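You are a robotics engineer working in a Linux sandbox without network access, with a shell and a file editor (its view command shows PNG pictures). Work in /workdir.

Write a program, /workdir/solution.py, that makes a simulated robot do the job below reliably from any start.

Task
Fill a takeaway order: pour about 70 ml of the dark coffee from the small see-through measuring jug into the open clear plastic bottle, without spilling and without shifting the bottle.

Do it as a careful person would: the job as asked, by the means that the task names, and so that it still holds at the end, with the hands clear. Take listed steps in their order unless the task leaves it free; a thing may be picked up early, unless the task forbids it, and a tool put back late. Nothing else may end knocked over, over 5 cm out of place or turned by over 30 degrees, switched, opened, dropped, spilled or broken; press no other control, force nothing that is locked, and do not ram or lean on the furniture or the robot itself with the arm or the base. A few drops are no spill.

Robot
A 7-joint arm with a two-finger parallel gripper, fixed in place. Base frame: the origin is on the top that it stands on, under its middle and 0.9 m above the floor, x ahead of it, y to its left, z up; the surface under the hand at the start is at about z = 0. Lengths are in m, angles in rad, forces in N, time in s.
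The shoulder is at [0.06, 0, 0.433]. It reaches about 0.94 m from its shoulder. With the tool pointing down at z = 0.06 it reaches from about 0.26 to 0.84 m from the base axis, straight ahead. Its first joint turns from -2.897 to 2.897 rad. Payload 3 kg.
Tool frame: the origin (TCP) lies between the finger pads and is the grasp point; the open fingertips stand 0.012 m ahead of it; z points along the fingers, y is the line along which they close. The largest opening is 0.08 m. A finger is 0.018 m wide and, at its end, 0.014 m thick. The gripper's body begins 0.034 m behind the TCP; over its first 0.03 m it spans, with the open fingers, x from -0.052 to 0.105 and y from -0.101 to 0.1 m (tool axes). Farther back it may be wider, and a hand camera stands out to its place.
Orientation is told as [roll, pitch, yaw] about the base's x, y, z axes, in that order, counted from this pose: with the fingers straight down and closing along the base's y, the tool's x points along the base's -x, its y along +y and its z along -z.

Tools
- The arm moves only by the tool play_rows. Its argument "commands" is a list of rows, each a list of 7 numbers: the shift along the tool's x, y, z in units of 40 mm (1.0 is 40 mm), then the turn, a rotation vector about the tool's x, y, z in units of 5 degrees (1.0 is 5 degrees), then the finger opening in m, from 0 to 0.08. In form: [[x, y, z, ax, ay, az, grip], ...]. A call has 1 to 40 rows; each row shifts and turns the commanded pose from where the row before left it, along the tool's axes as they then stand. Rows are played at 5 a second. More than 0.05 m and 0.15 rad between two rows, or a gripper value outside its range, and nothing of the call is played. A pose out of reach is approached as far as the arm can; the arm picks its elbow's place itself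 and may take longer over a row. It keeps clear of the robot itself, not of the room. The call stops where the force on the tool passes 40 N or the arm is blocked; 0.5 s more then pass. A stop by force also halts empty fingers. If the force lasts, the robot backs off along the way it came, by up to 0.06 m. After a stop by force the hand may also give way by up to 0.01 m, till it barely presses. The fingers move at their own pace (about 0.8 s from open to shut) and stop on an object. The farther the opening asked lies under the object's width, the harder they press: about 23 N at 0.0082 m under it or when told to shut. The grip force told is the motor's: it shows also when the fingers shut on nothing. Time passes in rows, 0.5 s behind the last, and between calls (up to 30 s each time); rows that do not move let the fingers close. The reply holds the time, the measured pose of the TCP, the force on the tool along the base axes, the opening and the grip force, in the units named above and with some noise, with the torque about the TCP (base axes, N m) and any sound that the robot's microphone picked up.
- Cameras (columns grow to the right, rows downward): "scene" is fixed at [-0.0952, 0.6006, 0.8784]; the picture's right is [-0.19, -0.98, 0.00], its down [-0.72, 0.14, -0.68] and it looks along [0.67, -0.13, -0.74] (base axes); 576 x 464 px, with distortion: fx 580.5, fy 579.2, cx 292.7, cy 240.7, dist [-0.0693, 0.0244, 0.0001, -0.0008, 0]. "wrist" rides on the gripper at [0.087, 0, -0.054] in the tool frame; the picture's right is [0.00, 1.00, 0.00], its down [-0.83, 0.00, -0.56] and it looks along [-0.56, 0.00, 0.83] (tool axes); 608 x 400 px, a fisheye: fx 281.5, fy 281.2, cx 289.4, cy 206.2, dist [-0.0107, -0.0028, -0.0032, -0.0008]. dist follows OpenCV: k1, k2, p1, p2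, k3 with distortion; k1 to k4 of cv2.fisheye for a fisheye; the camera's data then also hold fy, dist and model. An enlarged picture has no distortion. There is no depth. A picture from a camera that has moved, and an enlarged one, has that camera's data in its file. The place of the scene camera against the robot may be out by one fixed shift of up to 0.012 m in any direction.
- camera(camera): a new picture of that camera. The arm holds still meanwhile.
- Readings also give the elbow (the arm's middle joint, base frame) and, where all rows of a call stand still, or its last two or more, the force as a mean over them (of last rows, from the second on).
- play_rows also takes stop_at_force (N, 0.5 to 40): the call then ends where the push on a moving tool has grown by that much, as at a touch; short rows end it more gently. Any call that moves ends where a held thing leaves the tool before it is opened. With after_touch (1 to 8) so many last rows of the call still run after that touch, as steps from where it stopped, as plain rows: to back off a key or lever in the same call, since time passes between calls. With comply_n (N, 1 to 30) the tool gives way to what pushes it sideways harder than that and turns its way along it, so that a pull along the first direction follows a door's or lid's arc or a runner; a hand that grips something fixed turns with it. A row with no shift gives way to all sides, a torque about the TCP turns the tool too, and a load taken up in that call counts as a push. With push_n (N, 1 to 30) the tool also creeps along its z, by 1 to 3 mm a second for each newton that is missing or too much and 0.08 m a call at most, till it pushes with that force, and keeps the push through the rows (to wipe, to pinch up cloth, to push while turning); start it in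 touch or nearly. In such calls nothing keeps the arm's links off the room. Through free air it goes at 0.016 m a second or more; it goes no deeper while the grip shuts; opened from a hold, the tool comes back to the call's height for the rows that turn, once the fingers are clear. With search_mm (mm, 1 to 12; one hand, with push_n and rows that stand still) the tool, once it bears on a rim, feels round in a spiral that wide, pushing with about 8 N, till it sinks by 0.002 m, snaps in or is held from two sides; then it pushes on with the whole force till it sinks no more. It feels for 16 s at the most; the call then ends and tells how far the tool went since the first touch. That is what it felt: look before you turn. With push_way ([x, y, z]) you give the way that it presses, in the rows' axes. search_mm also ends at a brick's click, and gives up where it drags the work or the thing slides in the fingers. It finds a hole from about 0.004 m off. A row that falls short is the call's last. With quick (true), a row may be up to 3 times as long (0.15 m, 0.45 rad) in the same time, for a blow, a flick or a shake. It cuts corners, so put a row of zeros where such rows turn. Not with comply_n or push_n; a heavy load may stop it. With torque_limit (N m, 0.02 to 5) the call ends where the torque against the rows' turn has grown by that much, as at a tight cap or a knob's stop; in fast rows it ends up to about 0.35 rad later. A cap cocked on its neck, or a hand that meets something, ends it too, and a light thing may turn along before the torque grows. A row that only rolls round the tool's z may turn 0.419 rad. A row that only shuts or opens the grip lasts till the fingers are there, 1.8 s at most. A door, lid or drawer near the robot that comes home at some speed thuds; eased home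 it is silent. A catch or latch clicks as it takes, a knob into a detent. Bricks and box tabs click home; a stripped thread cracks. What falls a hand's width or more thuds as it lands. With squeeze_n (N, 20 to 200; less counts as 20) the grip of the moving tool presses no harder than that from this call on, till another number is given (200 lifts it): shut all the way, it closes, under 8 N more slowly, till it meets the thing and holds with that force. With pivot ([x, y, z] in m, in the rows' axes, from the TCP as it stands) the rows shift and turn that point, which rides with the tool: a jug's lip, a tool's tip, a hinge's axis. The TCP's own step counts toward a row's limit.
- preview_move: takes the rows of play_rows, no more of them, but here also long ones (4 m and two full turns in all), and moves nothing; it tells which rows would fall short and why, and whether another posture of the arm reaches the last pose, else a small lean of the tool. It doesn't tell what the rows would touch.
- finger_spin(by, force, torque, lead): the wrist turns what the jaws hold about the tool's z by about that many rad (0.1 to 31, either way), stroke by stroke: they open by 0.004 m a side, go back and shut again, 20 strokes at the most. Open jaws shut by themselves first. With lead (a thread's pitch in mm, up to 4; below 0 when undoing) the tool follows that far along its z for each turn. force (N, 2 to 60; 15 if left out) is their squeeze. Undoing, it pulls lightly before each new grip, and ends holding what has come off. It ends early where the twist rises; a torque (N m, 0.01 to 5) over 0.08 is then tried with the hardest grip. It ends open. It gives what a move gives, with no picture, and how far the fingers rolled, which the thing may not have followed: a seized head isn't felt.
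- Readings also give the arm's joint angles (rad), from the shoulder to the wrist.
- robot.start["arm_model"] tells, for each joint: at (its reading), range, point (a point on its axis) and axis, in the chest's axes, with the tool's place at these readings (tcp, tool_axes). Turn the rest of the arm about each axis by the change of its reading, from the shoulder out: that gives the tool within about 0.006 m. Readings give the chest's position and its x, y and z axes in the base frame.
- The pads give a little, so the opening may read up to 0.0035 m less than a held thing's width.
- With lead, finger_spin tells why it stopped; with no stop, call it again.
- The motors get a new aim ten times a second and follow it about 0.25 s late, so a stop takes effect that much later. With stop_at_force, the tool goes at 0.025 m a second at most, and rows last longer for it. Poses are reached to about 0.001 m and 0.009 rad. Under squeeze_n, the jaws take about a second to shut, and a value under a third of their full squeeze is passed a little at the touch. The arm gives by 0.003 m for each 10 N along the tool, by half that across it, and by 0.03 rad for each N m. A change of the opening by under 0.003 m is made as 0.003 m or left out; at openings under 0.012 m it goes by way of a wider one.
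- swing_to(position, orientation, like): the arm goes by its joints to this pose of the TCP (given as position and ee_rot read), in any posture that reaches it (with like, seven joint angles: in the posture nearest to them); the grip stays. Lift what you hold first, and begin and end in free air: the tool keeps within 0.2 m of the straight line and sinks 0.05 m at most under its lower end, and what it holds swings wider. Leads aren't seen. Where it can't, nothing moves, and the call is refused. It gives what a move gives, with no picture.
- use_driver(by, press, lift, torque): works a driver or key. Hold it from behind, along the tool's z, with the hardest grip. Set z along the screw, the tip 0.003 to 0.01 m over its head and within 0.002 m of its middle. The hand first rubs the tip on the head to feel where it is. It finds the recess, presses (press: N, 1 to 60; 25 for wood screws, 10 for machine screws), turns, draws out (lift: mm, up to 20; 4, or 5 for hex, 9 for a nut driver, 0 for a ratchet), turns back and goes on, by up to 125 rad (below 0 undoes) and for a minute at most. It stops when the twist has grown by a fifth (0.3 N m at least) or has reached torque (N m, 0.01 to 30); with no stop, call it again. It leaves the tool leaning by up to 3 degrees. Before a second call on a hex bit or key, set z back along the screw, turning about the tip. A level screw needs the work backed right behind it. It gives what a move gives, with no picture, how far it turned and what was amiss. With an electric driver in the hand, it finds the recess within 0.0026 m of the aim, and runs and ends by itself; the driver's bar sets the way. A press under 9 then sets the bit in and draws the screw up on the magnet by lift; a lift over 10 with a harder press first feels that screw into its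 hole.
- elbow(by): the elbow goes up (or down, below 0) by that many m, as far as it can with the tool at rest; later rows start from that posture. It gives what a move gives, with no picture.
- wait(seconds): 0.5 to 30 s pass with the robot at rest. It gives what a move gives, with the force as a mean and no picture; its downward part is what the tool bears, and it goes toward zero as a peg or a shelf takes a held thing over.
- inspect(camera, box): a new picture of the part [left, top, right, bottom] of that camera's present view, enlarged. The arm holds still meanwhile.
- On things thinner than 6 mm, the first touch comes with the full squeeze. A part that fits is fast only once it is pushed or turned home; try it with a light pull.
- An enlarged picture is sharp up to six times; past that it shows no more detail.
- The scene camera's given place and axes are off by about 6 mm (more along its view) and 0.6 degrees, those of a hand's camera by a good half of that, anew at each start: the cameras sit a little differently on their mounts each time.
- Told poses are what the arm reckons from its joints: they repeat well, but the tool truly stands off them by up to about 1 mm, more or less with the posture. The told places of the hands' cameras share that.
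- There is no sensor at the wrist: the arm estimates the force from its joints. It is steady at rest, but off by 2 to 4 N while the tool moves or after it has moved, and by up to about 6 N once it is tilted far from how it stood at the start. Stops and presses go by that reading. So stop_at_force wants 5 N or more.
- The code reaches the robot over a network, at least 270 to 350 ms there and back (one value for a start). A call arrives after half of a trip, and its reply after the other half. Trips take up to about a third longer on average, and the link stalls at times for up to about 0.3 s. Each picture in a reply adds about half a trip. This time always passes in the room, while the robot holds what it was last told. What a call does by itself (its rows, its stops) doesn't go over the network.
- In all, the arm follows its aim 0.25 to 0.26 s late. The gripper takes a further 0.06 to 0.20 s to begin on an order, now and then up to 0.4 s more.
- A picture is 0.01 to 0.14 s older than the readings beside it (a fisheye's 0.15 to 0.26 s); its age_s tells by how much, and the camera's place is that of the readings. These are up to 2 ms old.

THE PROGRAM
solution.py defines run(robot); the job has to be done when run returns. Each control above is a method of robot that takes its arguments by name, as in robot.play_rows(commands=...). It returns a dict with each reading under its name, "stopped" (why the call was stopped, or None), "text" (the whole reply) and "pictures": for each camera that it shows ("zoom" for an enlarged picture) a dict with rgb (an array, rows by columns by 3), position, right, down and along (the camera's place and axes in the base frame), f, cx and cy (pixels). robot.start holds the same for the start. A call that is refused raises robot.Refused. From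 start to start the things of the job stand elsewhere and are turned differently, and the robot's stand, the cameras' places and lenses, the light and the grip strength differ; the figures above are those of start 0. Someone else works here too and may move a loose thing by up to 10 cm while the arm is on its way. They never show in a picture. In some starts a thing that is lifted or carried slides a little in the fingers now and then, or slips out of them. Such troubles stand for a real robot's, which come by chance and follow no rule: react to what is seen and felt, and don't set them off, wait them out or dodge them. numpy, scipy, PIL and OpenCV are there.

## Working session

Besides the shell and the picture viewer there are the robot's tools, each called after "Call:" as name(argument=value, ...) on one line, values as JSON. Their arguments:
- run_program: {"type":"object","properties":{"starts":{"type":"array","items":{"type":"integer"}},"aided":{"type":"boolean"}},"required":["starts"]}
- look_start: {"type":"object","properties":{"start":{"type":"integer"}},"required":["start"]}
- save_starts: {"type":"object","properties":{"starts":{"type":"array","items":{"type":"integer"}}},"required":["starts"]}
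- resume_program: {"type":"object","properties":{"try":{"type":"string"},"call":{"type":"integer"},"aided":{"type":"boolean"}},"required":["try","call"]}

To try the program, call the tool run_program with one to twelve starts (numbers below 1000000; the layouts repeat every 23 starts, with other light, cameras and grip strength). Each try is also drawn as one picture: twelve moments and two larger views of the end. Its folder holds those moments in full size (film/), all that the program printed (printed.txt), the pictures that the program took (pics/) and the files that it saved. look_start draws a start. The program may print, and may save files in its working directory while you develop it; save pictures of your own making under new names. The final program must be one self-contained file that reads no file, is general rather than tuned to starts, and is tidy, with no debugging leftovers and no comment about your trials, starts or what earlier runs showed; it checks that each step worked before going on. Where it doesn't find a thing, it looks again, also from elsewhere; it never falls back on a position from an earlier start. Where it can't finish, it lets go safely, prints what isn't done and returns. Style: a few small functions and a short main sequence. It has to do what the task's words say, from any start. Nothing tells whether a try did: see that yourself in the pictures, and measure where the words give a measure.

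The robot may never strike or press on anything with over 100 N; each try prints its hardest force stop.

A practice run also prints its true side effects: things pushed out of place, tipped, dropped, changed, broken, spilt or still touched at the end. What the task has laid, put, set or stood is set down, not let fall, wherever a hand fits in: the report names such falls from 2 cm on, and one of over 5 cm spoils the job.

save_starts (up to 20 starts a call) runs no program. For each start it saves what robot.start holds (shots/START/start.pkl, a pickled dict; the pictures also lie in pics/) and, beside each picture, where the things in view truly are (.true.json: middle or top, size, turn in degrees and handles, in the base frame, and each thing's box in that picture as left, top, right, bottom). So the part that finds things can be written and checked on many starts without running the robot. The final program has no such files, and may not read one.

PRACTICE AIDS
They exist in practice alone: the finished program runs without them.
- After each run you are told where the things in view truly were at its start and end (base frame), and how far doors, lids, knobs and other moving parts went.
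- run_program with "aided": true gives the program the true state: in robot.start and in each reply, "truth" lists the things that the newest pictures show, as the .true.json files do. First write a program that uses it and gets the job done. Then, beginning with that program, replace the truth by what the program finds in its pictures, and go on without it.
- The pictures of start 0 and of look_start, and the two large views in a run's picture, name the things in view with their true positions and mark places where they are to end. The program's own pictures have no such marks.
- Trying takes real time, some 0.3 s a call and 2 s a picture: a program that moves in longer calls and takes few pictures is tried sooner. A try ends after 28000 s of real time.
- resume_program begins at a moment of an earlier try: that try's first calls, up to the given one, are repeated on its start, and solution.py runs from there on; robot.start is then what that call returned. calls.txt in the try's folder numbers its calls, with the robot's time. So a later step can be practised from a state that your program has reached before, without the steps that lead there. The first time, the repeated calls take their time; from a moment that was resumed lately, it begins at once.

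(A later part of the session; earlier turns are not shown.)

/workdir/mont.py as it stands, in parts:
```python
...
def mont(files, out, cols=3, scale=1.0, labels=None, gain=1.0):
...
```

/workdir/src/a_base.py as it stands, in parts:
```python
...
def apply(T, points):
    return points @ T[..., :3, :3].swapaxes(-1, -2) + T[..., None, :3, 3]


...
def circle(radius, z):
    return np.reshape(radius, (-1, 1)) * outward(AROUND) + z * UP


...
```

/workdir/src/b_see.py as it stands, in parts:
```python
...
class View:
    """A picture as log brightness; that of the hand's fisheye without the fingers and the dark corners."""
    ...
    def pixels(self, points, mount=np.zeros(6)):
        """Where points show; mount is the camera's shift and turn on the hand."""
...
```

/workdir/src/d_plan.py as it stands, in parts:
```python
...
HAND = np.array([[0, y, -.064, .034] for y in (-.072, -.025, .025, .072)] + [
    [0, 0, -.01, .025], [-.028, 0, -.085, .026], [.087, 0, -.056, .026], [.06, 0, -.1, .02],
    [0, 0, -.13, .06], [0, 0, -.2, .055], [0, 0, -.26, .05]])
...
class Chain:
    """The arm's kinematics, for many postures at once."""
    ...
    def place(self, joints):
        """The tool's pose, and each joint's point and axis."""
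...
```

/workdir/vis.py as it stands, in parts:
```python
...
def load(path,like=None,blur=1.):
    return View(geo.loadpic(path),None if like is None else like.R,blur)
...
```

View /workdir/viz/a.png

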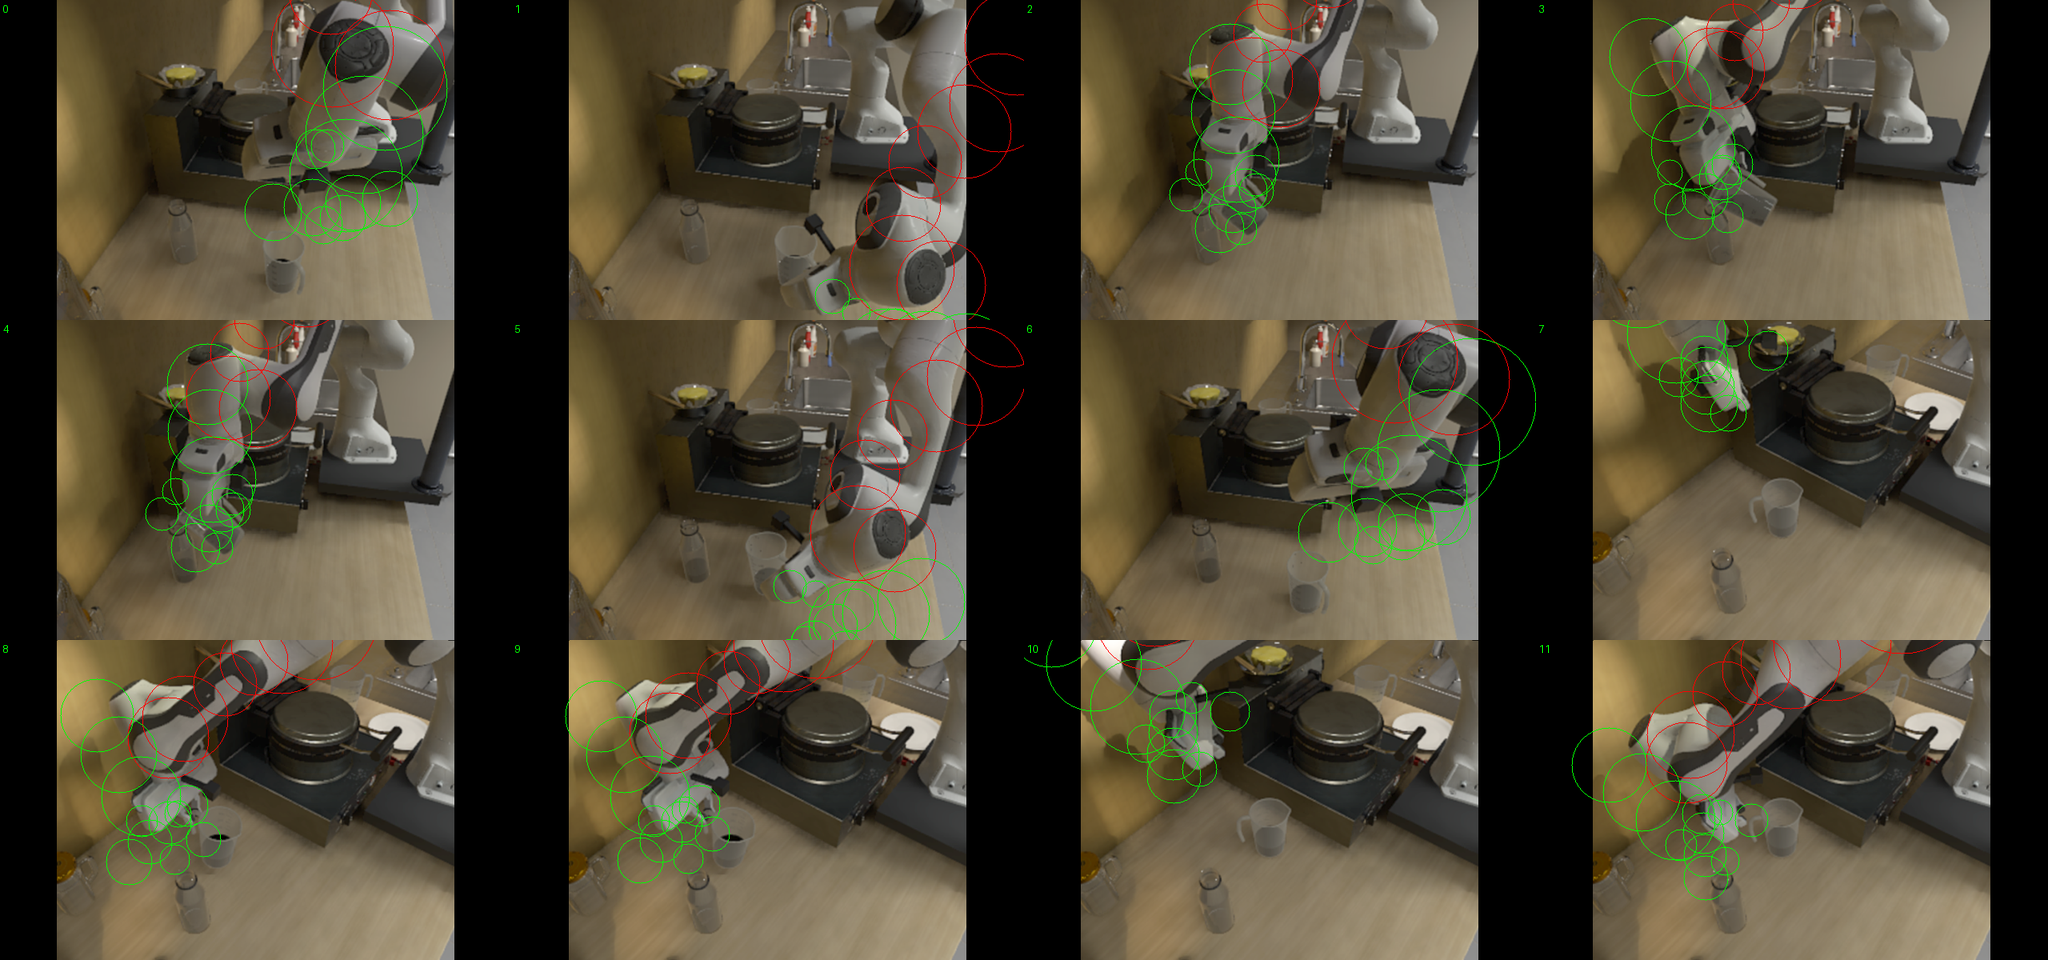

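```bash
cd /workdir; cat src/c_room.py src/d_plan.py
```

```text
# ---------------------------------------------------------------- what stands around

CELL = .01
MAST = np.array([-.17, .16])         # the upright of the robot's own stand


def sort_pixels(view, counter_colour):
    """Marks each pixel as bare counter or floor, wall, or some solid thing; and as reddish."""
    colour = np.log(view.blurred(1.5) + 3) - counter_colour
    grey, yellow, red = colour.mean(2), colour[..., 1] - colour[..., 2], colour[..., 0] - colour[..., 1]
    busy = cv2.blur(np.hypot(cv2.Sobel(grey, -1, 1, 0), cv2.Sobel(grey, -1, 0, 1)) / 8, (5, 5)) > .03
    wall = (yellow > .3) & (red > .04) & (red < .27)
    patch, _ = ndi.label(~busy & (grey > -.9) & (yellow <= .3))
    size = np.bincount(patch.ravel())
    wide_and_light = (size > 3000) & (np.bincount(patch.ravel(), grey.ravel()) > -.3 * size)
    bare = ndi.binary_dilation(wide_and_light[patch] & (patch > 0), iterations=3) & ~wall
    return np.dstack([bare, wall, ~bare & ~wall, red > .27]).astype(np.float32)


def vote(view, scene, cells, counter_colour):
    """The marks that a view gives each cell. Jug and bottle count as bare, and hide what is behind them."""
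    marks = sort_pixels(view, counter_colour)
    depth = np.where(np.isnan(view.image[..., 0]), 0, 9).astype(np.float32)
    jug = np.r_[circle(.042, 0), circle(.052, .125), circle(.013, .021) + PINCH, circle(.013, -.069) + PINCH]
    bottle = np.r_[circle(.036, 0), circle(.036, .12), circle(.026, .17)]
    for points in (apply(scene.jug, jug), bottle + scene.bottle):
        hull = cv2.fillConvexPoly(np.zeros_like(depth), cv2.convexHull(view.pixels(points).astype(np.int32)), 1) > 0
        marks[hull], depth[hull] = (1, 0, 0, 0), np.minimum(depth[hull], norm(points - view.place, axis=1).max() + .03)
    pixels = view.pixels(cells)
    return np.where(view.sample(pixels, depth) > norm(cells - view.place, axis=-1)[..., None], view.sample(pixels, marks), 0)


def behind_wall(places, wallness):
    """The places beyond the straight line that best parts wall from counter."""
    lines = []
    for direction in outward(np.arange(360) * DEG):
        sums, depth = np.histogram(places @ direction, np.arange(-2, 2, .004), weights=wallness)
        beyond = np.cumsum(sums[::-1])[::-1]
        lines.append((beyond.max(), depth[beyond.argmax()], direction))
    weight, depth, direction = max(lines, key=lambda line: line[0])
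    return (places @ direction > depth) & (weight > 50)


class Room:
    """Distances to the furniture. Space is carved free where the views show bare counter or wall behind it."""

    def __init__(self, scene, views):
        centres = scene.jug[:3, 3], scene.bottle
        near = np.concatenate([circle(radius, 0) + centre for centre in centres for radius in (.08, .11)])
        colour = np.nanmedian(np.concatenate([view.sample(view.pixels(near)) for view in views]), 0)
        self.corner = np.mean(centres, 0) - [.6, .6, 0]
        cells = self.corner + CELL * np.moveaxis(np.mgrid[:120, :120, :46], 0, -1)
        votes = sum(vote(view, scene, cells, np.log(np.exp(colour) - 9)) for view in views)
        bare, wall, solid, red = np.moveaxis(votes, -1, 0)
        seen = bare + wall + solid
        solid = ndi.maximum_filter1d((solid > .7 * seen) & (seen > 1.5), 3, axis=2)
        height = np.cumprod(solid | (seen <= 1.5), axis=2)[..., :41].sum(2) * solid[..., 0]
        glass_lids = (((red > seen - .7) & (seen > 3.5)) * np.arange(1, 47)).max(2)
        nearest_seen = ndi.distance_transform_edt(seen[..., 0] <= 1.5, return_indices=True)[1]
        self.height = ndi.grey_closing(np.maximum(height[tuple(nearest_seen)], ndi.maximum_filter(glass_lids, 3)), 5)
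        self.height[behind_wall(cells[:, :, 0], ((wall - bare) / np.maximum(seen, 1))[..., 0])] = 90
        self.distance = CELL * (ndi.distance_transform_edt(np.arange(90) >= self.height[..., None]) - .5)

    def gap(self, points):
        cells = np.moveaxis((points - self.corner) / CELL, -1, 0)
        return np.minimum(ndi.map_coordinates(self.distance, cells, order=1, mode="nearest"),
                          norm(points[..., :2] - MAST, axis=-1) - .04)


def bottle_gap(points, bottle):
    side, z = norm((points - bottle)[..., :2], axis=-1), points[..., 2]
    return np.min([np.hypot(np.maximum(side - radius, 0), np.maximum(z - top, 0))
                   for radius, top in ((.03, .125), (.02, BOTTLE_HEIGHT))], 0)


# ---------------------------------------------------------------- planning

# Spheres (x, y, z, radius) that cover the hand, in the tool's frame, and the jug, in its own;
# and those (distance from the wrist, radius) that cover the forearm.
HAND = np.array([[0, y, -.064, .034] for y in (-.072, -.025, .025, .072)] + [
    [0, 0, -.01, .025], [-.028, 0, -.085, .026], [.087, 0, -.056, .026], [.06, 0, -.1, .02],
    [0, 0, -.13, .06], [0, 0, -.2, .055], [0, 0, -.26, .05]])
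JUG = np.array([[0, 0, .03, .04], [0, 0, .09, .046]])
FOREARM = np.array([[0, .085], [.1, .1], [.2, .08], [.35, .08]])
ARM_RADII = np.r_[HAND[:, 3], FOREARM[:, 1]]

HOPELESS, LEAST_MARGIN, AMPLE_MARGIN = -.015, .002, .035
HOVER = .015                         # height at which the hold is checked after lifting and before setting down


class Chain:
    """The arm's kinematics, for many postures at once."""

    def __init__(self, start):
        model, chest = start["arm_model"], np.array(start["chest position"])
        self.rest, self.range = np.array(model["at"]), np.array(model["range"]).T
        self.points, self.axes = model["point"] + chest, np.array(model["axis"])
        self.tool = frame(model["tcp"] + chest, Rotation.from_matrix(np.transpose(model["tool_axes"])).as_matrix())

    def place(self, joints):
        """The tool's pose, and each joint's point and axis."""
        T, points, axes = np.tile(np.eye(4), (len(joints), 1, 1)), [], []
        for angle, point, axis in zip((joints - self.rest).T, self.points, self.axes):
            points.append(T[:, :3, :3] @ point + T[:, :3, 3])
            axes.append(T[:, :3, :3] @ axis)
            R = turn(np.outer(angle, axis))
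            T = T @ frame(point - R @ point, R)
        return T @ self.tool, np.stack(points, 1), np.stack(axes, 1)

    def follow(self, joints, goal, rounds=2):
        """The posture nearby that puts the tool at the goal."""
        for _ in range(rounds):
            T, points, axes = self.place(joints)
            miss = np.hstack([(goal - T)[:, :3, 3], rotvec((goal @ inv(T))[:, :3, :3])])
            J = np.dstack([np.cross(axes, T[:, None, :3, 3] - points), axes])
            step = J @ np.linalg.solve(J.swapaxes(1, 2) @ J + 1e-4 * np.eye(6), miss[..., None])
            joints = np.clip(joints + step[..., 0].clip(-.3, .3), *self.range)
        return joints

    def spheres(self, joints, hold):
        """The tool's pose, and the centres of the hand's, the forearm's and the held jug's spheres."""
        T, points, axes = self.place(joints)
        forearm = points[:, 5:6] - FOREARM[:, :1] * axes[:, 4:5]
        return T, np.hstack([apply(T, HAND[:, :3]), forearm]), apply(T @ inv(hold), JUG[:, :3])

    def clear_of_sight(self, joints, hold, camera, bottle):
        """How far arm and jug keep from the camera's line of sight to the bottle's neck."""
        neck = bottle + NECK.mean(0)
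        way = (camera - neck) / norm(camera - neck)
        centres = np.hstack(self.spheres(joints, hold)[1:]) - neck
        aside = centres - np.maximum(centres @ way, 0)[..., None] * way
        return (norm(aside, axis=-1) - np.r_[ARM_RADII, JUG[:, 3]]).min(1)


def perched(angle):
    """The posture, folded and high, in which the hand looks outward over the counter."""
    return np.array([angle, -.28, 0, 2.19, 0, 1.23, 0])


def handle_grip(side, lean):
    """Tool keys in the jug's frame: in line on the handle's bend or, from far enough aside, on its upright."""
    return np.where(abs(side[:, None]) < 20 * DEG, keys(*PINCH, 0, -lean), keys(-.069, 0, .087, side, -lean.clip(35 * DEG)))


def rim_grip(place, facing, lean):
    """Tool keys in the jug's frame, on the rim to either side (place -1 to 1) between spout and handle."""
    angle = (35 * np.sign(place) + 110 * place) * DEG
    return keys(*jug_wall(angle, .108).T, angle + np.sign(facing) * np.pi / 2, lean)


def way_in(jug, grip, rise):
    """Tool keys high over the handle, just before it, and on it."""
    on = jug + grip
    on[..., :3] = (pose(jug) @ pose(grip))[..., :3, 3]
    before = on.copy()
    before[..., :3] += .04 * pose(on)[..., :3, 2]
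    return np.array([before + keys(0, 0, rise, 0, 0), before, on])


def lip_of(jug, lift=0):
    return jug + keys(LIP[0] * np.cos(jug[..., 3]), LIP[0] * np.sin(jug[..., 3]), LIP[2] + lift, 0, 0)


def pouring(bottle, yaw, tilt):
    """Key of the lip on its way to the bottle's mouth: the more tilt, the nearer and lower."""
    stages = np.array([0, 45, 60, 70]) * DEG
    short, over = np.interp(tilt, stages, [.06, .012, .007, .005]), np.interp(tilt, stages, [.05, .03, .012, .008])
    return keys(bottle[0] - short * np.cos(yaw), bottle[1] - short * np.sin(yaw), BOTTLE_HEIGHT + over, yaw, tilt)


def brim_tilt(ml):
    """The tilt at which so much coffee stands at the lip."""
    tilts = np.arange(85, 45, -1) * DEG
    ups = keys(-np.sin(tilts), 0, np.cos(tilts))
    return np.interp(ml, ML_PER_POINT * ((INSIDE - LIP) @ ups.T < 0).sum(0), tilts)


@dataclass
class Plan:
    score: float
    margin: float            # the least room on the way
    origin: np.ndarray       # key of the jug
    grip: np.ndarray
    rise: float
    posture: np.ndarray      # joints at the start of the way in
    carry: np.ndarray        # keys of the lip, from just over the counter to the bottle or to the goal
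    goal: np.ndarray         # key of the jug where it is to be stood; None for pouring


class Planner:
    """Breeds thousands of grips, postures and ways, and keeps the best."""

    def __init__(self, chain, camera, room, scene, steepest, home):
        self.chain, self.camera, self.room, self.bottle, self.steepest = chain, camera, room, scene.bottle, steepest
        self.rest, self.stands = perched(bearing(scene.jug[:3, 3])), (scene.jug[:2, 3], home[:2])

    def margin(self, joints, floor=0, goal=None, hold=np.eye(4), slack=None):
        """How clear postures are of things, joint limits and full stretch, if they reach the goal."""
        T, arm, jug = self.chain.spheres(joints, hold)
        gaps = np.min([self.room.gap(arm), bottle_gap(arm, self.bottle), arm[..., 2] - floor], 0)
        bends = np.c_[joints - self.chain.range[0], self.chain.range[1] - joints, joints[:, 3] - .55, 2.6 - joints[:, 5]]
        margins = [gaps - ARM_RADII, .12 * bends - .005]
        if goal is not None:
            margins.append(.06 - 20 * abs(T - goal)[:, :3].max(2))
        if slack is not None:
            away = np.min([norm(jug[..., :2] - stand, axis=-1) for stand in self.stands], 0)
            trust = np.maximum(.03 - .5 * away, .005)       # the jug fits where it has stood
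            margins.append(np.minimum(self.room.gap(jug), bottle_gap(jug, self.bottle) + slack) - JUG[:, 3] + trust)
        return np.hstack(margins).min(1)

    def racing(self, margin):
        """The plans still worth following. The others lose a little at each step, so the sooner out, the worse."""
        margin[margin <= HOPELESS] -= .0002
        return np.flatnonzero(margin > HOPELESS)

    def swing(self, joints, margin):
        """Lower the margins to those of going by the joints between these postures and the perch."""
        for posture in np.linspace(joints, self.rest, 14)[:-2]:
            if len(i := self.racing(margin)):
                margin[i] = self.margin(posture[i], floor=BOTTLE_HEIGHT).clip(HOPELESS, margin[i])

    def rehearse(self, joints, margin, path, hold=None, slack=None):
        """Take the postures along keys of the tool, or with a hold, of the jug's lip, and lower the margins."""
        for key in path:
            if len(i := self.racing(margin)):
                offset = DOWN if hold is None else hold[i]
                goal = pose(key[i]) @ (offset if hold is None else frame(-LIP) @ offset)
                before, joints[i] = joints[i], self.chain.follow(joints[i], goal)
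                smooth = .07 - .15 * abs(joints[i] - before).max(1)
                margin[i] = np.minimum(smooth, self.margin(joints[i], 0, goal, offset, slack)).clip(HOPELESS, margin[i])

    def rate(self, genes, here, goal, roam):
        """The fields of a plan for each row of genes, which are numbers between 0 and 1."""
        def gene(low=0, high=1, unused=iter(genes.T)):
            return low + (high - low) * next(unused)

        origin = here + roam * keys(*(gene() * (self.bottle - here[:3])[:2, None] + [gene(-.07, .07), gene(-.07, .07)]),
                                    0, gene(-np.pi, np.pi), 0)
        by_rim = (gene() > .4) & (goal is not None)         # only for moving the jug, where its handle is hard to reach
        grip = np.where(by_rim[:, None], rim_grip(gene(-1, 1), gene(-1, 1), gene(-.4, .4)),
                        handle_grip(gene(-.9, .9), gene(-.05, 1.25).clip(0)))
        rise, swivel = gene(.08, .22), gene(-1.4, 1.4)
        way, hold = way_in(origin, grip, rise), pose(grip) @ DOWN
        seeds = keys(self.rest[0] - swivel, .3, swivel, 1.6, gene(-2.8, 2.8), 1.23, gene(-3.6, 2))
        posture = self.chain.follow(seeds, pose(way[0]) @ DOWN, 20)
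        joints, margin = posture.copy(), np.full(len(genes), AMPLE_MARGIN)
        self.swing(posture, margin)
        self.rehearse(joints, margin, between(way, [6, 2]))

        yaw, lift = origin[:, 3] + gene(-4, 4), .02 + .18 * gene() ** 3
        if goal is None:
            last = pouring(self.bottle, yaw, gene(0, 35 * DEG))
            across = keys(*pouring(self.bottle, yaw, 0).T[:2], LIP[2] + lift + .08 * gene() ** 3, yaw, gene() * last[:, 4])
        else:
            stood = keys(*goal[:3], yaw + wrap(goal[3] - yaw), 0)
            across, last = lip_of(stood, lift), lip_of(stood, HOVER)
        detour = gene()[:, None] * keys(gene(-.15, .15), gene(-.15, .15), .1 * gene() ** 3, gene(-.8, .8), .35 * gene() ** 2)
        middle = (lip_of(origin, lift) + across) / 2 + detour
        carry = np.array([lip_of(origin, HOVER), lip_of(origin, lift), middle, across, last])
        self.rehearse(joints, margin, between(carry, [4, 14, 14, 6]), hold, slack=0)

        cost = .001 * (abs(posture - self.rest).max(1) + abs(joints - posture).max(1) + norm(detour, axis=1))
        cost += .12 * (carry[1:4, :, 2].mean(0) - carry[0, :, 2]) + .004 * carry[2:4, :, 4].sum(0)
        cost += .01 * norm((origin - here)[:, :2], axis=1) + by_rim * (.004 + .01 * abs(grip[:, 4]))
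        if goal is None:
            sight = self.chain.clear_of_sight(joints, hold, self.camera, self.bottle)
            cost += .03 * grip[:, 3] ** 2 + .015 * (grip[:, 4] + 38 * DEG) ** 2 + .05 * (.03 - sight.clip(-.07, .03))
            tilts = np.linspace(last[:, 4], self.steepest, 14)
            self.rehearse(joints, margin, pouring(self.bottle, yaw, tilts), hold, slack=1)
        else:
            self.rehearse(joints, margin, between(way_in(stood, grip, rise)[::-1], [2, 6]))
            self.swing(joints, margin)
        score = np.interp(margin, [-.1, HOPELESS, 0, .015, .035], [-1, -.1, -.01, .015, .023]) - cost.clip(0, .05)
        return score, margin, origin, grip, rise, posture, carry.swapaxes(0, 1), [None] * len(genes) if goal is None else stood

    def best(self, here, goal=None, roam=0):
        """The best plan to take the jug here (if it may roam: anywhere near) and to pour, or to stand it at the goal."""
        genes = RANDOM.random((8000, 26))
        for spread in (1, .6, .4, .25, .15, .1, .06, .03, .02):
            fields = self.rate(genes, here, goal, roam)
            order = np.argsort(-fields[0])[:int(400 * spread)]
            children = RANDOM.choice(genes[order], 1200)
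            children += spread * RANDOM.normal(size=children.shape) * (RANDOM.random(children.shape) < .3)
            genes = np.r_[genes[order], 1 - abs(children % 2 - 1)]
        return Plan(*(field[order[0]] for field in fields))

    def towards_pouring(self, here):
        """The best plan to pour at once; if that is cramped, one to stand the jug where pouring is easier."""
        plan = self.best(here)
        if plan.score < .006:
            later = self.best(here, roam=1)
            if later.score > plan.score + .005:
                first = self.best(here, later.origin)
                if first.score > plan.score:
                    return first
        return plan
```

```bash
cd /workdir; cat src/e_arm.py src/f_job.py src/g_run.py
```

```text
# ---------------------------------------------------------------- moving

ROW = np.array([.028, .028, .028, .08, .05])     # a key's mean change in one row, at full pace


class Arm:
    """The robot's controls, with its latest readings."""

    def __init__(self, robot):
        self.robot, self.reply, self.opening, self.has_held = robot, robot.start, .08, False
        self.chain = Chain(robot.start)
        self.wrist_view = View(robot.start["pictures"]["wrist"], self.tool)
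        self.scene_view = View(robot.start["pictures"]["scene"])

    @property
    def tool(self):
        return frame(self.reply["position"], Rotation.from_euler("xyz", self.reply["ee_rot"]).as_matrix() @ LEVEL)

    @property
    def holding(self):
        return self.opening == 0 and .004 < self.reply["grip_width"] < .016

    def call(self, control, **arguments):
        try:
            self.reply = control(**arguments)
        except self.robot.Refused as refusal:
            raise Trouble(f"a move was refused: {refusal}")
        if self.reply["stopped"]:
            raise Trouble(f"a move was stopped: {self.reply['stopped']}")

    def swing(self, joints, pieces=1):
        """Go to a posture by the joints; the more pieces, the straighter."""
        postures = np.linspace(self.reply["joint angles"], joints, pieces + 1)[1:]
        for posture, T in zip(postures, self.chain.place(postures)[0]):
            angles = Rotation.from_matrix(T[:3, :3] @ LEVEL).as_euler("xyz")
            self.call(self.robot.swing_to, position=T[:3, 3].tolist(), orientation=angles.tolist(), like=posture.tolist())

    def rows(self, path):
        steps = inv(np.r_[[self.tool], path[:-1]]) @ path
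        return np.c_[steps[:, :3, 3] / .04, rotvec(steps[:, :3, :3]) / (5 * DEG), [self.opening] * len(path)].tolist()

    def move(self, stops, offset=DOWN, pace=1, **options):
        """Ease through keys, of which the first is about where the tool, pose(key) @ offset, is now."""
        length = np.r_[0, np.cumsum(norm(np.diff(stops, axis=0) / ROW, axis=1))]
        off = inv(pose(stops[0]) @ offset) @ self.tool
        shift, twist = off[:3, 3], rotvec(off[:3, :3])
        count = 3 + int(length[-1] / pace + norm(shift) / .01 + norm(twist) / .04)
        done = (1 - np.cos(np.linspace(0, np.pi, count + 1)[1:, None])) / 2
        path = pose(np.hstack([np.interp(done * length[-1], length, column) for column in np.transpose(stops)]))
        path = path @ offset @ frame((1 - done) * shift, turn((1 - done) * twist))
        rows = self.rows(path)
        for first in range(0, count, 40):
            self.call(self.robot.play_rows, commands=rows[first:first + 40], **options)
        if apart(self.tool, path[-1], .006, .035):
            raise Trouble("the arm fell short of its goal")

    def can_follow(self, path):
        return "would fall short" not in self.robot.preview_move(commands=self.rows(path))

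    def fingers(self, opening):
        self.opening = opening
        self.call(self.robot.play_rows, commands=[[0, 0, 0, 0, 0, 0, opening]] * 3)
        self.has_held |= self.holding

    def look(self):
        return View(self.robot.camera(camera="wrist")["pictures"]["wrist"], self.tool)

    def zoom(self, centre, radius, camera="wrist"):
        view = self.scene_view
        if camera == "wrist":
            view = self.wrist_view
            centre = apply(view.tool @ inv(self.tool), centre[None])[0]
        pixel, half = view.pixels(centre), view.picture["f"] * radius / norm(centre - view.place)
        box = np.clip([pixel - half, pixel + half], 0, view.image.shape[1::-1]).astype(int)
        try:
            return View(self.robot.inspect(camera=camera, box=box.ravel().tolist())["pictures"]["zoom"], self.tool)
        except self.robot.Refused as refusal:
            raise Trouble(f"a close look was refused: {refusal}")


# ---------------------------------------------------------------- looking around

STRIDE = 18 * DEG
CLEAR = .4                           # least edge strength of a part that is really there


def sweep(arm):
    """Look from perch after perch, farther afield if need be; gives the views and both rough places."""
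    camera = arm.scene_view
    watched = camera.place - camera.axes[2] * camera.place[2] / camera.axes[2, 2]
    angle = (bearing(watched) + bearing(arm.tool[:3, 3])) / 2
    views, all_cues, tried = [], [], set()
    for spread in (2, 2, 4):
        middle = round(angle / STRIDE)
        for step in sorted(set(range(middle - spread, middle + spread + 1)) - tried):
            tried.add(step)
            with suppress(Trouble):
                arm.swing(perched(step * STRIDE))
                views.append(arm.look())
                all_cues.append(cues(views[-1]))
        if views:
            places, likeness = likeliest(all_cues)
            if min(likeness / [.65, .33]) > 1:
                angle = np.mean([bearing(place) for place in places])
                if round(angle / STRIDE) == middle:
                    break
    if not views:
        raise Trouble("the arm cannot get to where it could look")
    if min(likeness / [.65, .33]) < .8:
        raise Trouble("jug and bottle are not both to be found")
    return views, places


def survey(arm):
    """Find and measure jug, coffee and bottle; gives them and the wide views."""
    arm.fingers(.08)
    views, places = sweep(arm)
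    arm.swing(perched(np.mean([bearing(place) for place in places])))
    zooms = [[arm.zoom(place + .09 * UP, .1)] for place in places]
    for place, enlarged in zip(places, zooms):
        angle, reach = bearing(place), np.clip(norm(place - SHOULDER) - .1, .5, .66)
        over = pose([*(SHOULDER + reach * outward(angle) + .5 * UP), angle, -28 * DEG]) @ DOWN
        arm.swing(arm.chain.follow(np.array([[angle, 0, 0, 2.1, 0, .6, -np.pi]]), over, 10)[0])
        views.append(arm.look())
        enlarged.append(arm.zoom(place + .09 * UP, .1))
    arm.swing(perched(bearing(places[0])))
    scene, strengths = measure(*places, *zooms)
    if min(strengths[[0, 2, 4, 5]]) < CLEAR:
        raise Trouble("jug and bottle are not both clear to see")
    return scene, views


class BottleWatch:
    """Checks with the fixed camera, whenever the arm is not in its way, that the bottle stays where it was."""

    def __init__(self, arm, scene):
        self.arm, self.bottle = arm, scene.bottle
        self.mark, self.strength = self.sight(scene.bottle, (.03, .015, .006, .002))

    def sight(self, place, reaches):
        view = self.arm.zoom(self.bottle + NECK.mean(0), .07, "scene")
        seen, strengths = refit(Scene(np.eye(4), place, np.zeros(6)), [(view, "neck")], reaches, bottle=.03)
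        return seen.bottle, strengths[0]

    def check(self, hold):
        joints = np.array([self.arm.reply["joint angles"]])
        if self.strength > CLEAR and self.arm.chain.clear_of_sight(joints, hold, self.arm.scene_view.place, self.bottle) > .015:
            place, strength = self.sight(self.mark, (.003, .002))
            if strength < .7 * self.strength or norm(place - self.mark) > .006:
                raise Trouble("the bottle is not where it was")


# ---------------------------------------------------------------- handling the jug

ORDER, NEAR_ENOUGH = 70, 6           # ml
AJAR = .024                          # finger opening that fits round the handle and inside its loop


def key_of(jug, near_yaw=0):
    return np.r_[jug[:2, 3], 0, near_yaw + wrap(np.arctan2(jug[1, 0], jug[0, 0]) - near_yaw), 0]


def still_standing(scene, view, parts=("rim", "handle", "coffee"), jug=(.004, .004, 0, 0, 0, .08), **options):
    """The scene with the jug's place on the counter brought up to date; it must be near where it was."""
    scene, strengths = refit(scene, [(view, part) for part in parts], (.008, .002, .001), jug=jug, level=.002, **options)
    if strengths[0] < CLEAR:
        raise Trouble("the jug is not where it was")
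    return scene


def take(arm, scene, plan):
    """Close the fingers on the handle, looking again on the way in."""
    way = way_in(plan.origin, plan.grip, plan.rise)
    scene = still_standing(scene, arm.zoom(scene.jug[:3, 3] + .09 * UP, .1))
    arm.move(way[:2])
    scene = still_standing(scene, arm.look())
    arm.move([way[1], way_in(key_of(scene.jug, plan.origin[3]), plan.grip, plan.rise)[2]], pace=.4)
    arm.fingers(0)
    if not arm.holding:
        raise Trouble("the handle is not between the fingers")
    pinch = pose([*plan.grip[:4], 0])
    scene.jug[:2, 3] += (arm.tool - scene.jug @ pinch)[:2, 3]
    return still_standing(scene, arm.look(), ("rim", "coffee"), (.003, 0, 0, 0, 0, .05), mount=.2, about=pinch)


def withdraw(arm, way):
    """Open the fingers and go out by the way in; from anywhere else, straight up."""
    arm.fingers(AJAR)
    gaps = norm(way[:, :3] - arm.tool[:3, 3], axis=1)
    if gaps.min() < .025:
        for k in range(gaps.argmin(), 0, -1):
            arm.move(way[[k, k - 1]], pace=1 / k)
    else:
        arm.move(keys(0, 0, [0, max(.35 - arm.tool[2, 3], 0)], 0, 0), arm.tool)
    arm.swing(perched(bearing(arm.tool[:3, 3])), 3)


class HeldJug:
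    """The jug in the hand. It is led by keys of its lip, and each look tells anew how it sits in the fingers."""

    def __init__(self, arm, scene, place):
        self.arm, self.scene, self.key = arm, scene, lip_of(place)
        self.hold = self.first_hold = inv(scene.jug) @ arm.tool

    def move(self, *stops, pace=.5, **options):
        stops, self.key = [self.key, *stops], stops[-1]
        self.arm.move(stops, frame(-LIP) @ self.hold, pace, **options)

    def look(self):
        if not self.arm.holding:
            raise Trouble("the jug has left the fingers")
        view, expected = self.arm.look(), self.arm.tool @ inv(self.hold)
        scene, strengths = refit(self.scene.with_jug(expected), [(view, "rim"), (view, "coffee")], (.02, .01, .004, .001),
                                 jug=(.01, .0005, .01, .03, .12, .03), level=.008, about=self.hold)
        if min(strengths) < CLEAR:
            raise Trouble("the jug is not in the hand as it should be")
        self.scene, running = scene, self.key[4] > 50 * DEG       # running coffee blurs the measure
        if not running or apart(expected @ frame(LIP), scene.jug @ frame(LIP), .0025, 3 * DEG):
            self.hold = inv(scene.jug) @ self.arm.tool
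        if apart(self.hold, self.first_hold, .007, 8 * DEG):
            raise Trouble("the jug has slid far in the fingers")

    def tilt_to(self, tilt, pace):
        self.move(*pouring(self.scene.bottle, self.key[3], np.linspace(self.key[4], tilt, 12)[1:]), pace=pace)

    def set_down(self, trail):
        """Go back along the trail of keys to its first, on the counter, whatever happens on the way."""
        for key in trail[-2::-1]:
            with suppress(Trouble):
                self.look()
            with suppress(Trouble):
                if self.arm.holding:
                    self.move(key, **dict(stop_at_force=10) if key is trail[0] else {})


def pour(jug, watch, keep):
    """Tilt in small steps till keep ml are left in the jug; tilt back, measure, and top up if short."""
    rest, goal = jug.key[4], .96 * keep - 8       # running coffee hugs the wall, and shows as less
    try:
        for _ in range(3):
            jug.tilt_to(45 * DEG, .7)
            jug.look()
            watch.check(jug.hold)
            if jug.scene.ml + 3 < keep + NEAR_ENOUGH:
                return
            jug.tilt_to(brim_tilt(jug.scene.ml), .4)
            jug.look()
            while jug.scene.ml > goal + 2.5 and jug.key[4] < STEEPEST:
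                jug.tilt_to(jug.key[4] + np.clip((jug.scene.ml - goal) / 20, .7, 1.3) * DEG, .15)
                jug.look()
    finally:
        jug.tilt_to(rest, .7)


def carry_out(arm, scene, plan, keep):
    """Take the jug and pour or move it. Whatever goes wrong, it is stood down again and the hand goes clear."""
    place, watch = plan.origin, BottleWatch(arm, scene)
    arm.fingers(AJAR)
    arm.swing(plan.posture, 3)
    try:
        lips = between(plan.carry, [2, 7, 7, 3])
        if plan.goal is None:
            lips = np.r_[lips, pouring(scene.bottle, lips[-1, 3], np.linspace(lips[-1, 4], STEEPEST, 9)[1:])]
        if not arm.can_follow(np.r_[pose(way_in(place, plan.grip, plan.rise)), pose(lips) @ frame(-LIP) @ pose(plan.grip)] @ DOWN):
            raise Trouble("the planned way is out of reach")
        scene = take(arm, scene, plan)
        place = key_of(scene.jug, place[3])
        jug, trail = HeldJug(arm, scene, place), [lip_of(place)]
        try:
            for key in [lip_of(place, HOVER), *plan.carry[1:]]:
                trail.append(key)
                jug.move(key)
                jug.look()
                watch.check(jug.hold)
            if plan.goal is None:
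                pour(jug, watch, keep)
            else:
                place, trail = plan.goal, [lip_of(plan.goal), trail[-1]]
        finally:
            jug.set_down(trail)
    finally:
        withdraw(arm, way_in(place, plan.grip, plan.rise))


# ---------------------------------------------------------------- the job

def same_place(a, b):
    return norm((a - b)[:2]) < .025 and abs(wrap(a[3] - b[3])) < 15 * DEG


def run(robot):
    arm = Arm(robot)
    keep = home = None
    undone = "the coffee is not poured"
    for _ in range(10):
        try:
            scene, views = survey(arm)
            here = key_of(scene.jug)
            keep = scene.ml - ORDER if keep is None else keep
            home = home if arm.has_held else here
            poured = scene.ml - keep < NEAR_ENOUGH + 3
            if poured and same_place(here, home):
                print(f"Poured about {ORDER + keep - scene.ml:.0f} ml; the jug is back in its place.")
                return
            undone = "the jug is not back in its place" if poured else f"{scene.ml - keep:.0f} ml are not poured"
            planner = Planner(arm.chain, arm.scene_view.place, Room(scene, views), scene)
            plans = planner.plans(here, home) if poured else planner.towards_pouring(here)
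            if not plans:
                raise Trouble("there is no safe way to handle the jug")
            carry_out(arm, scene, plans[0], keep)
        except Trouble as trouble:
            print(f"Looking again, since {trouble}.")
    print(f"Not done: {undone}.")
```

```bash
cd /workdir; cat x_log.py x_guard.py x_nopour.py showlog.py lib.py v_arm.py t_plan.py t_why.py; ls runs
```

```text
# ======== experiment logging
import pickle
LOG=[]; np.set_printoptions(precision=2,suppress=True,linewidth=200)
class Spy:
    def __init__(s,robot): s._r=robot; s.truth={}; s.n=0; s.t=0
    def __getattr__(s,name):
        a=getattr(s._r,name)
        if name in('start','Refused'): return a
        def f(**k):
            r=a(**k); s.n+=1; s.t=r.get('time_s',s.t)
            for t in r.get('truth') or []: s.truth[t['name']]=t
            LOG.append(('call',name,{k:v for k,v in r.items() if k!='pictures'}))
            return r
        return f
_refit=refit
def refit(scene,sights,reaches,**k):
    out,q=_refit(scene,sights,reaches,**k); LOG.append(('fit',[p for _,p in sights],dict(out.__dict__),q,out.ml,sights[0][0].tool)); refit.q=q
    return out,q
_carry_out=carry_out
def carry_out(arm,scene,plan,keep):
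    LOG.append(('plan',dict(plan.__dict__))); print('t%.0f'%arm.robot.t,'pour' if plan.goal is None else 'move',(plan.grip[3:]/DEG).round(),'%.3f'%plan.score,'ml %.0f'%scene.ml)
    _carry_out(arm,scene,plan,keep)
_look=HeldJug.look
def look(self):
    try: _look(self)
    finally: LOG.append(('held',self.key.copy(),self.hold.copy(),self.scene.ml,self.arm.robot.t))
HeldJug.look=look
_likeliest=likeliest
def likeliest(c):
    r=_likeliest(c); LOG.append(('like',*r)); return r
_Room=Room
def Room(scene,views):
    r=_Room(scene,views); LOG.append(('room',dict(scene.__dict__),r.corner,r.height)); return r
_run=run
def run(robot):
    try: _run(Spy(robot))
    finally: pickle.dump(LOG,open('log.pkl','wb'))
class Done(Exception): pass
_survey=survey
def survey(arm):
    survey.n=getattr(survey,'n',0)+1
    if survey.n>7: raise Done
    try: return _survey(arm)
    except Trouble as t:
        print(t,getattr(refit,'q',0))
        if arm.has_held: raise Done
        raise
_run2=run
def run(robot):
    try: _run2(robot)
    except Done: pass
def pour(jug,watch,keep):

    pour.done=True
pour.done=False
class Done(Exception): pass
_survey=survey
def survey(arm):
    if pour.done: raise Done
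    try: return _survey(arm)
    except Trouble as t:
        print(t)
        if arm.has_held: raise Done
        raise
_run2=run
def run(robot):
    try: _run2(robot)
    except Done: pass
from lib import *
np.set_printoptions(precision=1,suppress=True,linewidth=200)
def show(d,calls=False,upto=1e9):
    L=pickle.load(open(d+'/log.pkl','rb')); n=0; truth={}; hold0=None; q=None; last=None
    for e in L:
        if e[0]=='call':
            n+=1; r=e[2]
            if n>upto: break
            for t in r.get('truth') or []: truth[t['name']]=t
            if 'position' in r: last=r
            if calls and hold0 is not None and 'position' in r: print('     #%d %s t%.1f p%s F%s w%.4f ff%.0f %s'%(n,e[1],r['time_s'],(np.array(r['position'])*1000).round(),np.array(r['force']),r['grip_width'],r['finger_force'],r['stopped'] or ''))
        elif e[0]=='plan': hold0=pose(e[1]['grip'])@DOWN; print('PLAN',e[1]['grip'][3:]/DEG,'goal',e[1]['goal'],'lift %.2f'%(e[1]['carry'][1,2]-.121))
        elif e[0]=='fit':
            q=e[3]; sc=Scene(**e[2])
            if e[1]==['neck']: print('     neck q%.2f'%q[0],sc.bottle[:2]*1000)
        elif e[0]=='held':
            E=inv(e[2])@hold0; j=truth.get('measuring jug',{})
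            print('#%d t%.1f tilt %.1f/%.1f/%s ml %.1f q%.2f %.2f'%(n,e[4],e[1][4]/DEG,np.arccos(sc.jug[2,2].clip(-1,1))/DEG,j.get('tilt'),e[3],*np.r_[q,0][:2]),E[:3,3]*1000,rotvec(E[:3,:3])/DEG,'w%.1f'%(last['grip_width']*1000),'dJ',((apply(sc.jug,np.array([[-.016,0,.061]]))[0]-j['centre'])*1000).round() if j else '')
if __name__=='__main__': show(sys.argv[1],len(sys.argv)>2,int(sys.argv[2]) if len(sys.argv)>2 else 1e9)
import pickle,time,sys,glob,json,os
import geo; from mont import mont; from trueroom import true_things,true_height
for f in sorted(glob.glob('/workdir/src/[a-f]_*.py')): exec(compile(open(f).read(),f,'exec'))
np.set_printoptions(precision=3,suppress=True,linewidth=150)
CAMAX=np.array([[0,1,0],[-.826,0,-.564],[-.564,0,.826]]).T; CAM=np.array([.087,0,-.054])
def loadv(path,like=None):
    pic=geo.loadpic(path)
    if like is None:
        R=Rotation.from_matrix(np.array([pic['right'],pic['down'],pic['along']]).T@CAMAX.T).as_matrix()
        return View(pic,frame(pic['position']-R@CAM,R))
    return View(pic,like.tool)
def loadrun(d):
    out={}; last=None
    for f in sorted(glob.glob(d+'/pics/*.png')):
        n=f.split('/')[-1][:-4]
        if 'wrist' in n: last=out[n]=loadv(f)
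        elif 'zoom' in n: out[n]=loadv(f,last)
    return out
def draw(v,sc=None,parts=('rim','handle','coffee','neck'),k=1.,gain=.6):
    im=cv2.resize((255*(v.pic['rgb']/255.)**gain).astype(np.uint8) if hasattr(v,'pic') else (255*(v.picture['rgb']/255.)**gain).astype(np.uint8),None,fx=k,fy=k)
    if sc is not None:
      for c,col in zip(parts,[(255,0,0),(0,255,0),(0,160,255),(255,0,255)]):
        for u in (v.pixels(sc.outline(c),sc.mount)+.5)*k-.5:
            if 0<=u[0]<im.shape[1]-1 and 0<=u[1]<im.shape[0]-1: im[int(round(u[1])),int(round(u[0]))]=col
    return im
RUNS={int(d.split('start')[1]):d for d in sorted(glob.glob('/workdir/runs/01[2-4]_start*'))}
def yaw_of(T): return np.arctan2(T[1,0],T[0,0])
def held_views(d):
    """(view, scene, q) for each wrist picture after the plan"""
    L=pickle.load(open(d+'/log.pkl','rb')); files=sorted(f for f in glob.glob(d+'/pics/*.png') if '000_' not in f); out=[]; k=-1; planned=False; truth=None
    for e in L:
        if e[0]=='call':
            if 'position' in e[2]: tool=frame(e[2]['position'],Rotation.from_euler('xyz',e[2]['ee_rot']).as_matrix()@LEVEL)
            if e[1] in('camera','inspect'):
                k+=1; out.append(dict(file=files[k],tool=tool,planned=planned,truth={t['name']:t for t in e[2].get('truth') or []}))
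        elif e[0]=='fit': out[-1].update(scene=Scene(**e[2]),q=e[3],ml=e[4])
        elif e[0]=='plan': planned=True
    for o in out: o['view']=View(geo.loadpic(o['file']),o['tool'])
    return out
def all_views(d):
    """every picture of a logged run with the last fit made on it"""
    L=pickle.load(open(d+'/log.pkl','rb')); files=sorted(f for f in glob.glob(d+'/pics/*.png') if '000_' not in f); out=[]; k=-1; n=0; tool=None; held=False
    for e in L:
        if e[0]=='call':
            n+=1
            if 'position' in e[2]: tool=frame(e[2]['position'],Rotation.from_euler('xyz',e[2]['ee_rot']).as_matrix()@LEVEL)
            if e[1] in('camera','inspect'):
                k+=1; out.append(dict(n=n,file=files[k] if k<len(files) else None,tool=tool,truth={t['name']:t for t in e[2].get('truth') or []}))
        elif e[0]=='fit': out[-1].update(scene=Scene(**e[2]),q=e[3],ml=e[4],parts=e[1])
        elif e[0]=='held': out[-1].update(key=e[1],hold=e[2],t=e[4])
    return out
def vw(o): return View(geo.loadpic(o['file']),o['tool'])
from lib import *
FORE=np.array([[0,0,.055],[0,.06,.062],[.07,.085,.045],[.13,.075,.045],[.19,.035,.06],[.25,0,.065],[.34,0,.07]])
def go(d,s,sign):
    L=pickle.load(open(d+'/log.pkl','rb')); C=[e[2] for e in L if e[0]=='call' and 'joint angles' in e[2]]; T=np.array([c['time_s'] for c in C])
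    st=pickle.load(open(f'shots/{s%23}/start.pkl','rb')); ch=Chain(st); pic=geo.loadpic(d+'/pics/000_scene.png'); out=[]
    for f in sorted(glob.glob(d+'/film/*')):
        t=float(''.join(c for c in f.split('_')[-1].rsplit('.',1)[0] if c in '0123456789.') or -1); i=abs(T-t).argmin()
        if abs(T[i]-t)>.6 or C[i]['position'][2]>.4: continue
        im=cv2.imread(f)[...,::-1].copy(); im=(255*(im/255)**.7).astype(np.uint8); v=View(pic); k=im.shape[1]/576
        Tt,P,A=ch.place(np.array([C[i]['joint angles']])); c=np.r_[P[0,5]-FORE[:,:1]*A[0,4]+sign*FORE[:,1:2]*A[0,5],apply(Tt[0],HAND[:,:3])]
        for n,(p,r) in enumerate(zip(c,np.r_[FORE[:,2],HAND[:,3]])):
            u=v.pixels(p); z=(p-v.place)@v.axes[2]; cv2.circle(im,tuple(int(a*k) for a in u),int(k*pic['f']*r/z),(255,0,0) if n<len(FORE) else (0,255,0),1)
        out.append(im)
    return out
ims=go('runs/023_start73',73,-1)+go('runs/024_start201',201,-1)+go('runs/024_start200',200,-1); print(len(ims))
mont(ims[:12],'viz/a.png',4,scale=.8)
from lib import *
S=pickle.load(open('S.pkl','rb'))
def setup(s,true=False):
    d,corner,h=S[s]; sc=Scene(**d); room=Room.__new__(Room); room.corner=corner
    if true: h=true_height(s,*(corner[:2,None,None]+np.mgrid[:120,:120]*CELL))/CELL
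    room.distance=CELL*(ndi.distance_transform_edt(np.arange(90)>=h[...,None])-.5)
    st=pickle.load(open(f'shots/{s%23}/start.pkl','rb')); return sc,Planner(Chain(st),np.array(st['pictures']['scene']['position']),room,sc,brim_tilt(sc.ml-70)+5*DEG,sc.jug[:3,3])
def key_of(T): return np.r_[T[:2,3],0,yaw_of(T),0]
def d(p): return '%s%s%d/%d s%.0f m%.0f'%('P' if p.goal is None else 'M','rim' if p.grip[0]>-.05 else '',round(p.grip[3]/DEG),round(-p.grip[4]/DEG),p.score*1000,p.margin*1000)+' h%.0f'%(100*(p.carry[1:4,2].max()-.121))
def one(s):
    sc,pl=setup(s,bool(os.environ.get('TRUE'))); t=time.time(); here=key_of(sc.jug); p=pl.best(here); line='%2d %.0fs '%(s%23,time.time()-t)+d(p)
    if p.score<.008:
        l=pl.best(here,roam=1); f=pl.best(here,l.origin); line+=' || later '+d(l)+' by %.2f m %.0f deg'%(norm((l.origin-here)[:2]),(l.origin[3]-here[3])/DEG)+' | first '+d(f)
    print(line,flush=True)
if __name__=='__main__':
  for s in sorted(S):
    if len(sys.argv)>1 and str(s%23) not in sys.argv[1:]: continue
    for rep in range(int(os.environ.get('REP',1))): one(s)
from t_plan import *
NAMES=['h-3','h-1','h+1','h+3','fing','back','cam','cam2','w13','w20','w26','f0','f10','f20','f35']
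def why(pl,p,top=4):
    hold=pose(p.grip)@DOWN; way=way_in(p.origin,p.grip,p.rise); j=p.posture[None].copy(); rows=[]
    steps=[('in',pose(k)@DOWN) for k in between(way,[6,2])]+[('carry%d'%i,pose(k)@frame(-LIP)@hold) for i,k in enumerate(between(p.carry,[4,14,14,6]))]
    if p.goal is None: steps+=[('tilt%.0f'%(k[4]/DEG),pose(k)@frame(-LIP)@hold) for k in pouring(pl.bottle,p.carry[-1,3],np.linspace(p.carry[-1,4],pl.steepest,14))]
    best={}
    for name,G in steps:
        j=pl.chain.follow(j,G[None],3); T,arm,jug=pl.chain.spheres(j,hold)
        c={n+':room':(g,a) for n,g,a in zip(NAMES,pl.room.gap(arm)[0]-ARM_RADII,arm[0])}; c.update({n+':bot':(g,a) for n,g,a in zip(NAMES,bottle_gap(arm,pl.bottle)[0]-ARM_RADII,arm[0])}); c.update({n+':floor':(g,a) for n,g,a in zip(NAMES,arm[0,:,2]-ARM_RADII,arm[0])})
        c.update({'j%d'%(i+1):(.12*min(q-lo,hi-q)-.005,q) for i,(q,lo,hi) in enumerate(zip(j[0],*pl.chain.range))}); c['stretch']=(.12*(j[0,3]-.55)-.005,j[0,3]); c['j6max']=(.12*(2.6-j[0,5])-.005,j[0,5])
        if name!='in': c.update({'jug%d'%i:(g+.005,a) for i,(g,a) in enumerate(zip(pl.room.gap(jug)[0]-JUG[:,3],jug[0]))})
        for k,v in c.items():
            if k not in best or v[0]<best[k][0]: best[k]=(v[0],name,v[1])
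    return ' ; '.join('%s %.0f %s %s'%(k,v[0]*1000,v[1],np.round(v[2],2)) for k,v in sorted(best.items(),key=lambda kv:kv[1][0])[:top])
if __name__=='__main__':
  for s in sorted(S):
    if str(s%23) not in sys.argv[1:]: continue
    sc,pl=setup(s,bool(os.environ.get('TRUE'))); here=key_of(sc.jug); print(s%23,'bottle',sc.bottle[:2],'jug',here[:2],round(here[3]/DEG),'steep',round(pl.steepest/DEG))
    p=pl.best(here); print('  ',d(p),'yaw %.0f'%(wrap(p.carry[-1,3])/DEG),why(pl,p))
    l=pl.best(here,roam=1); print('  ',d(l),'yaw %.0f'%(wrap(l.carry[-1,3])/DEG),why(pl,l))
    f=pl.best(here,l.origin); print('  ',d(f),why(pl,f),flush=True)
003_start1
003_start14
004_start13
005_start13
006_start0
006_start10
006_start5
006_start7
007_start0
007_start1
007_start10
007_start11
007_start2
007_start3
007_start4
007_start5
007_start6
007_start7
007_start8
007_start9
008_start10
008_start13
008_start14
008_start15
008_start16
008_start17
008_start18
008_start19
008_start20
008_start21
008_start22
008_start35
009_start10
010_start13
011_start13
012_start46
012_start52
012_start53
012_start66
012_start68
013_start47
013_start48
013_start49
013_start50
013_start51
013_start54
013_start55
013_start56
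013_start57
014_start58
014_start59
014_start60
014_start61
014_start62
014_start63
014_start64
014_start65
014_start67
015_start69
015_start70
016_start71
016_start73
016_start74
016_start76
016_start77
016_start78
016_start79
016_start80
017_start105
018_start105
019_start70
019_start73
020_start70
021_start70
022_start73
023_start73
024_start200
024_start201
```

```bash
cd /workdir; cat > v_arm2.py <<'EOF'
from lib import *
FORE=np.array([[0,0,.058],[0,.065,.062],[.07,.085,.04],[.13,.075,.04],[.19,.04,.055],[.25,0,.062],[.34,0,.07]])
def go(s,sign):
    st=pickle.load(open(f'shots/{s}/start.pkl','rb')); ch=Chain(st); pic=st['pictures']['scene']; v=View(pic)
    im=(255*(pic['rgb']/255)**.7).astype(np.uint8).copy()
    Tt,P,A=ch.place(np.array([st['joint angles']])); c=np.r_[P[0,5]-FORE[:,:1]*A[0,4]+sign*FORE[:,1:2]*A[0,5],apply(Tt[0],HAND[:,:3])]
    u=v.pixels(c[:7]); vis=((u>0)&(u<[576,464])).all(1).sum()
    for n,(p,r) in enumerate(zip(c,np.r_[FORE[:,2],HAND[:,3]])):
        u=v.pixels(p); z=(p-v.place)@v.axes[2]
        if z>0: cv2.circle(im,tuple(int(a) for a in u),int(pic['f']*r/z),(255,0,0) if n<len(FORE) else (0,255,0),1)
    return vis,im
r=sorted([(go(int(s),-1)+(int(s),)) for s in os.listdir('shots') if s.isdigit()],key=lambda a:-a[0])
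print([(a[0],a[2]) for a in r[:12]])
mont([a[1] for a in r[:6]],'viz/a.png',3,scale=1)
EOF
python v_arm2.py
```

```text
[(np.int64(4), 6), (np.int64(3), 15), (np.int64(2), 13), (np.int64(2), 14), (np.int64(2), 4), (np.int64(1), 3), (np.int64(1), 20), (np.int64(0), 39), (np.int64(0), 23), (np.int64(0), 33), (np.int64(0), 8), (np.int64(0), 5)]
```

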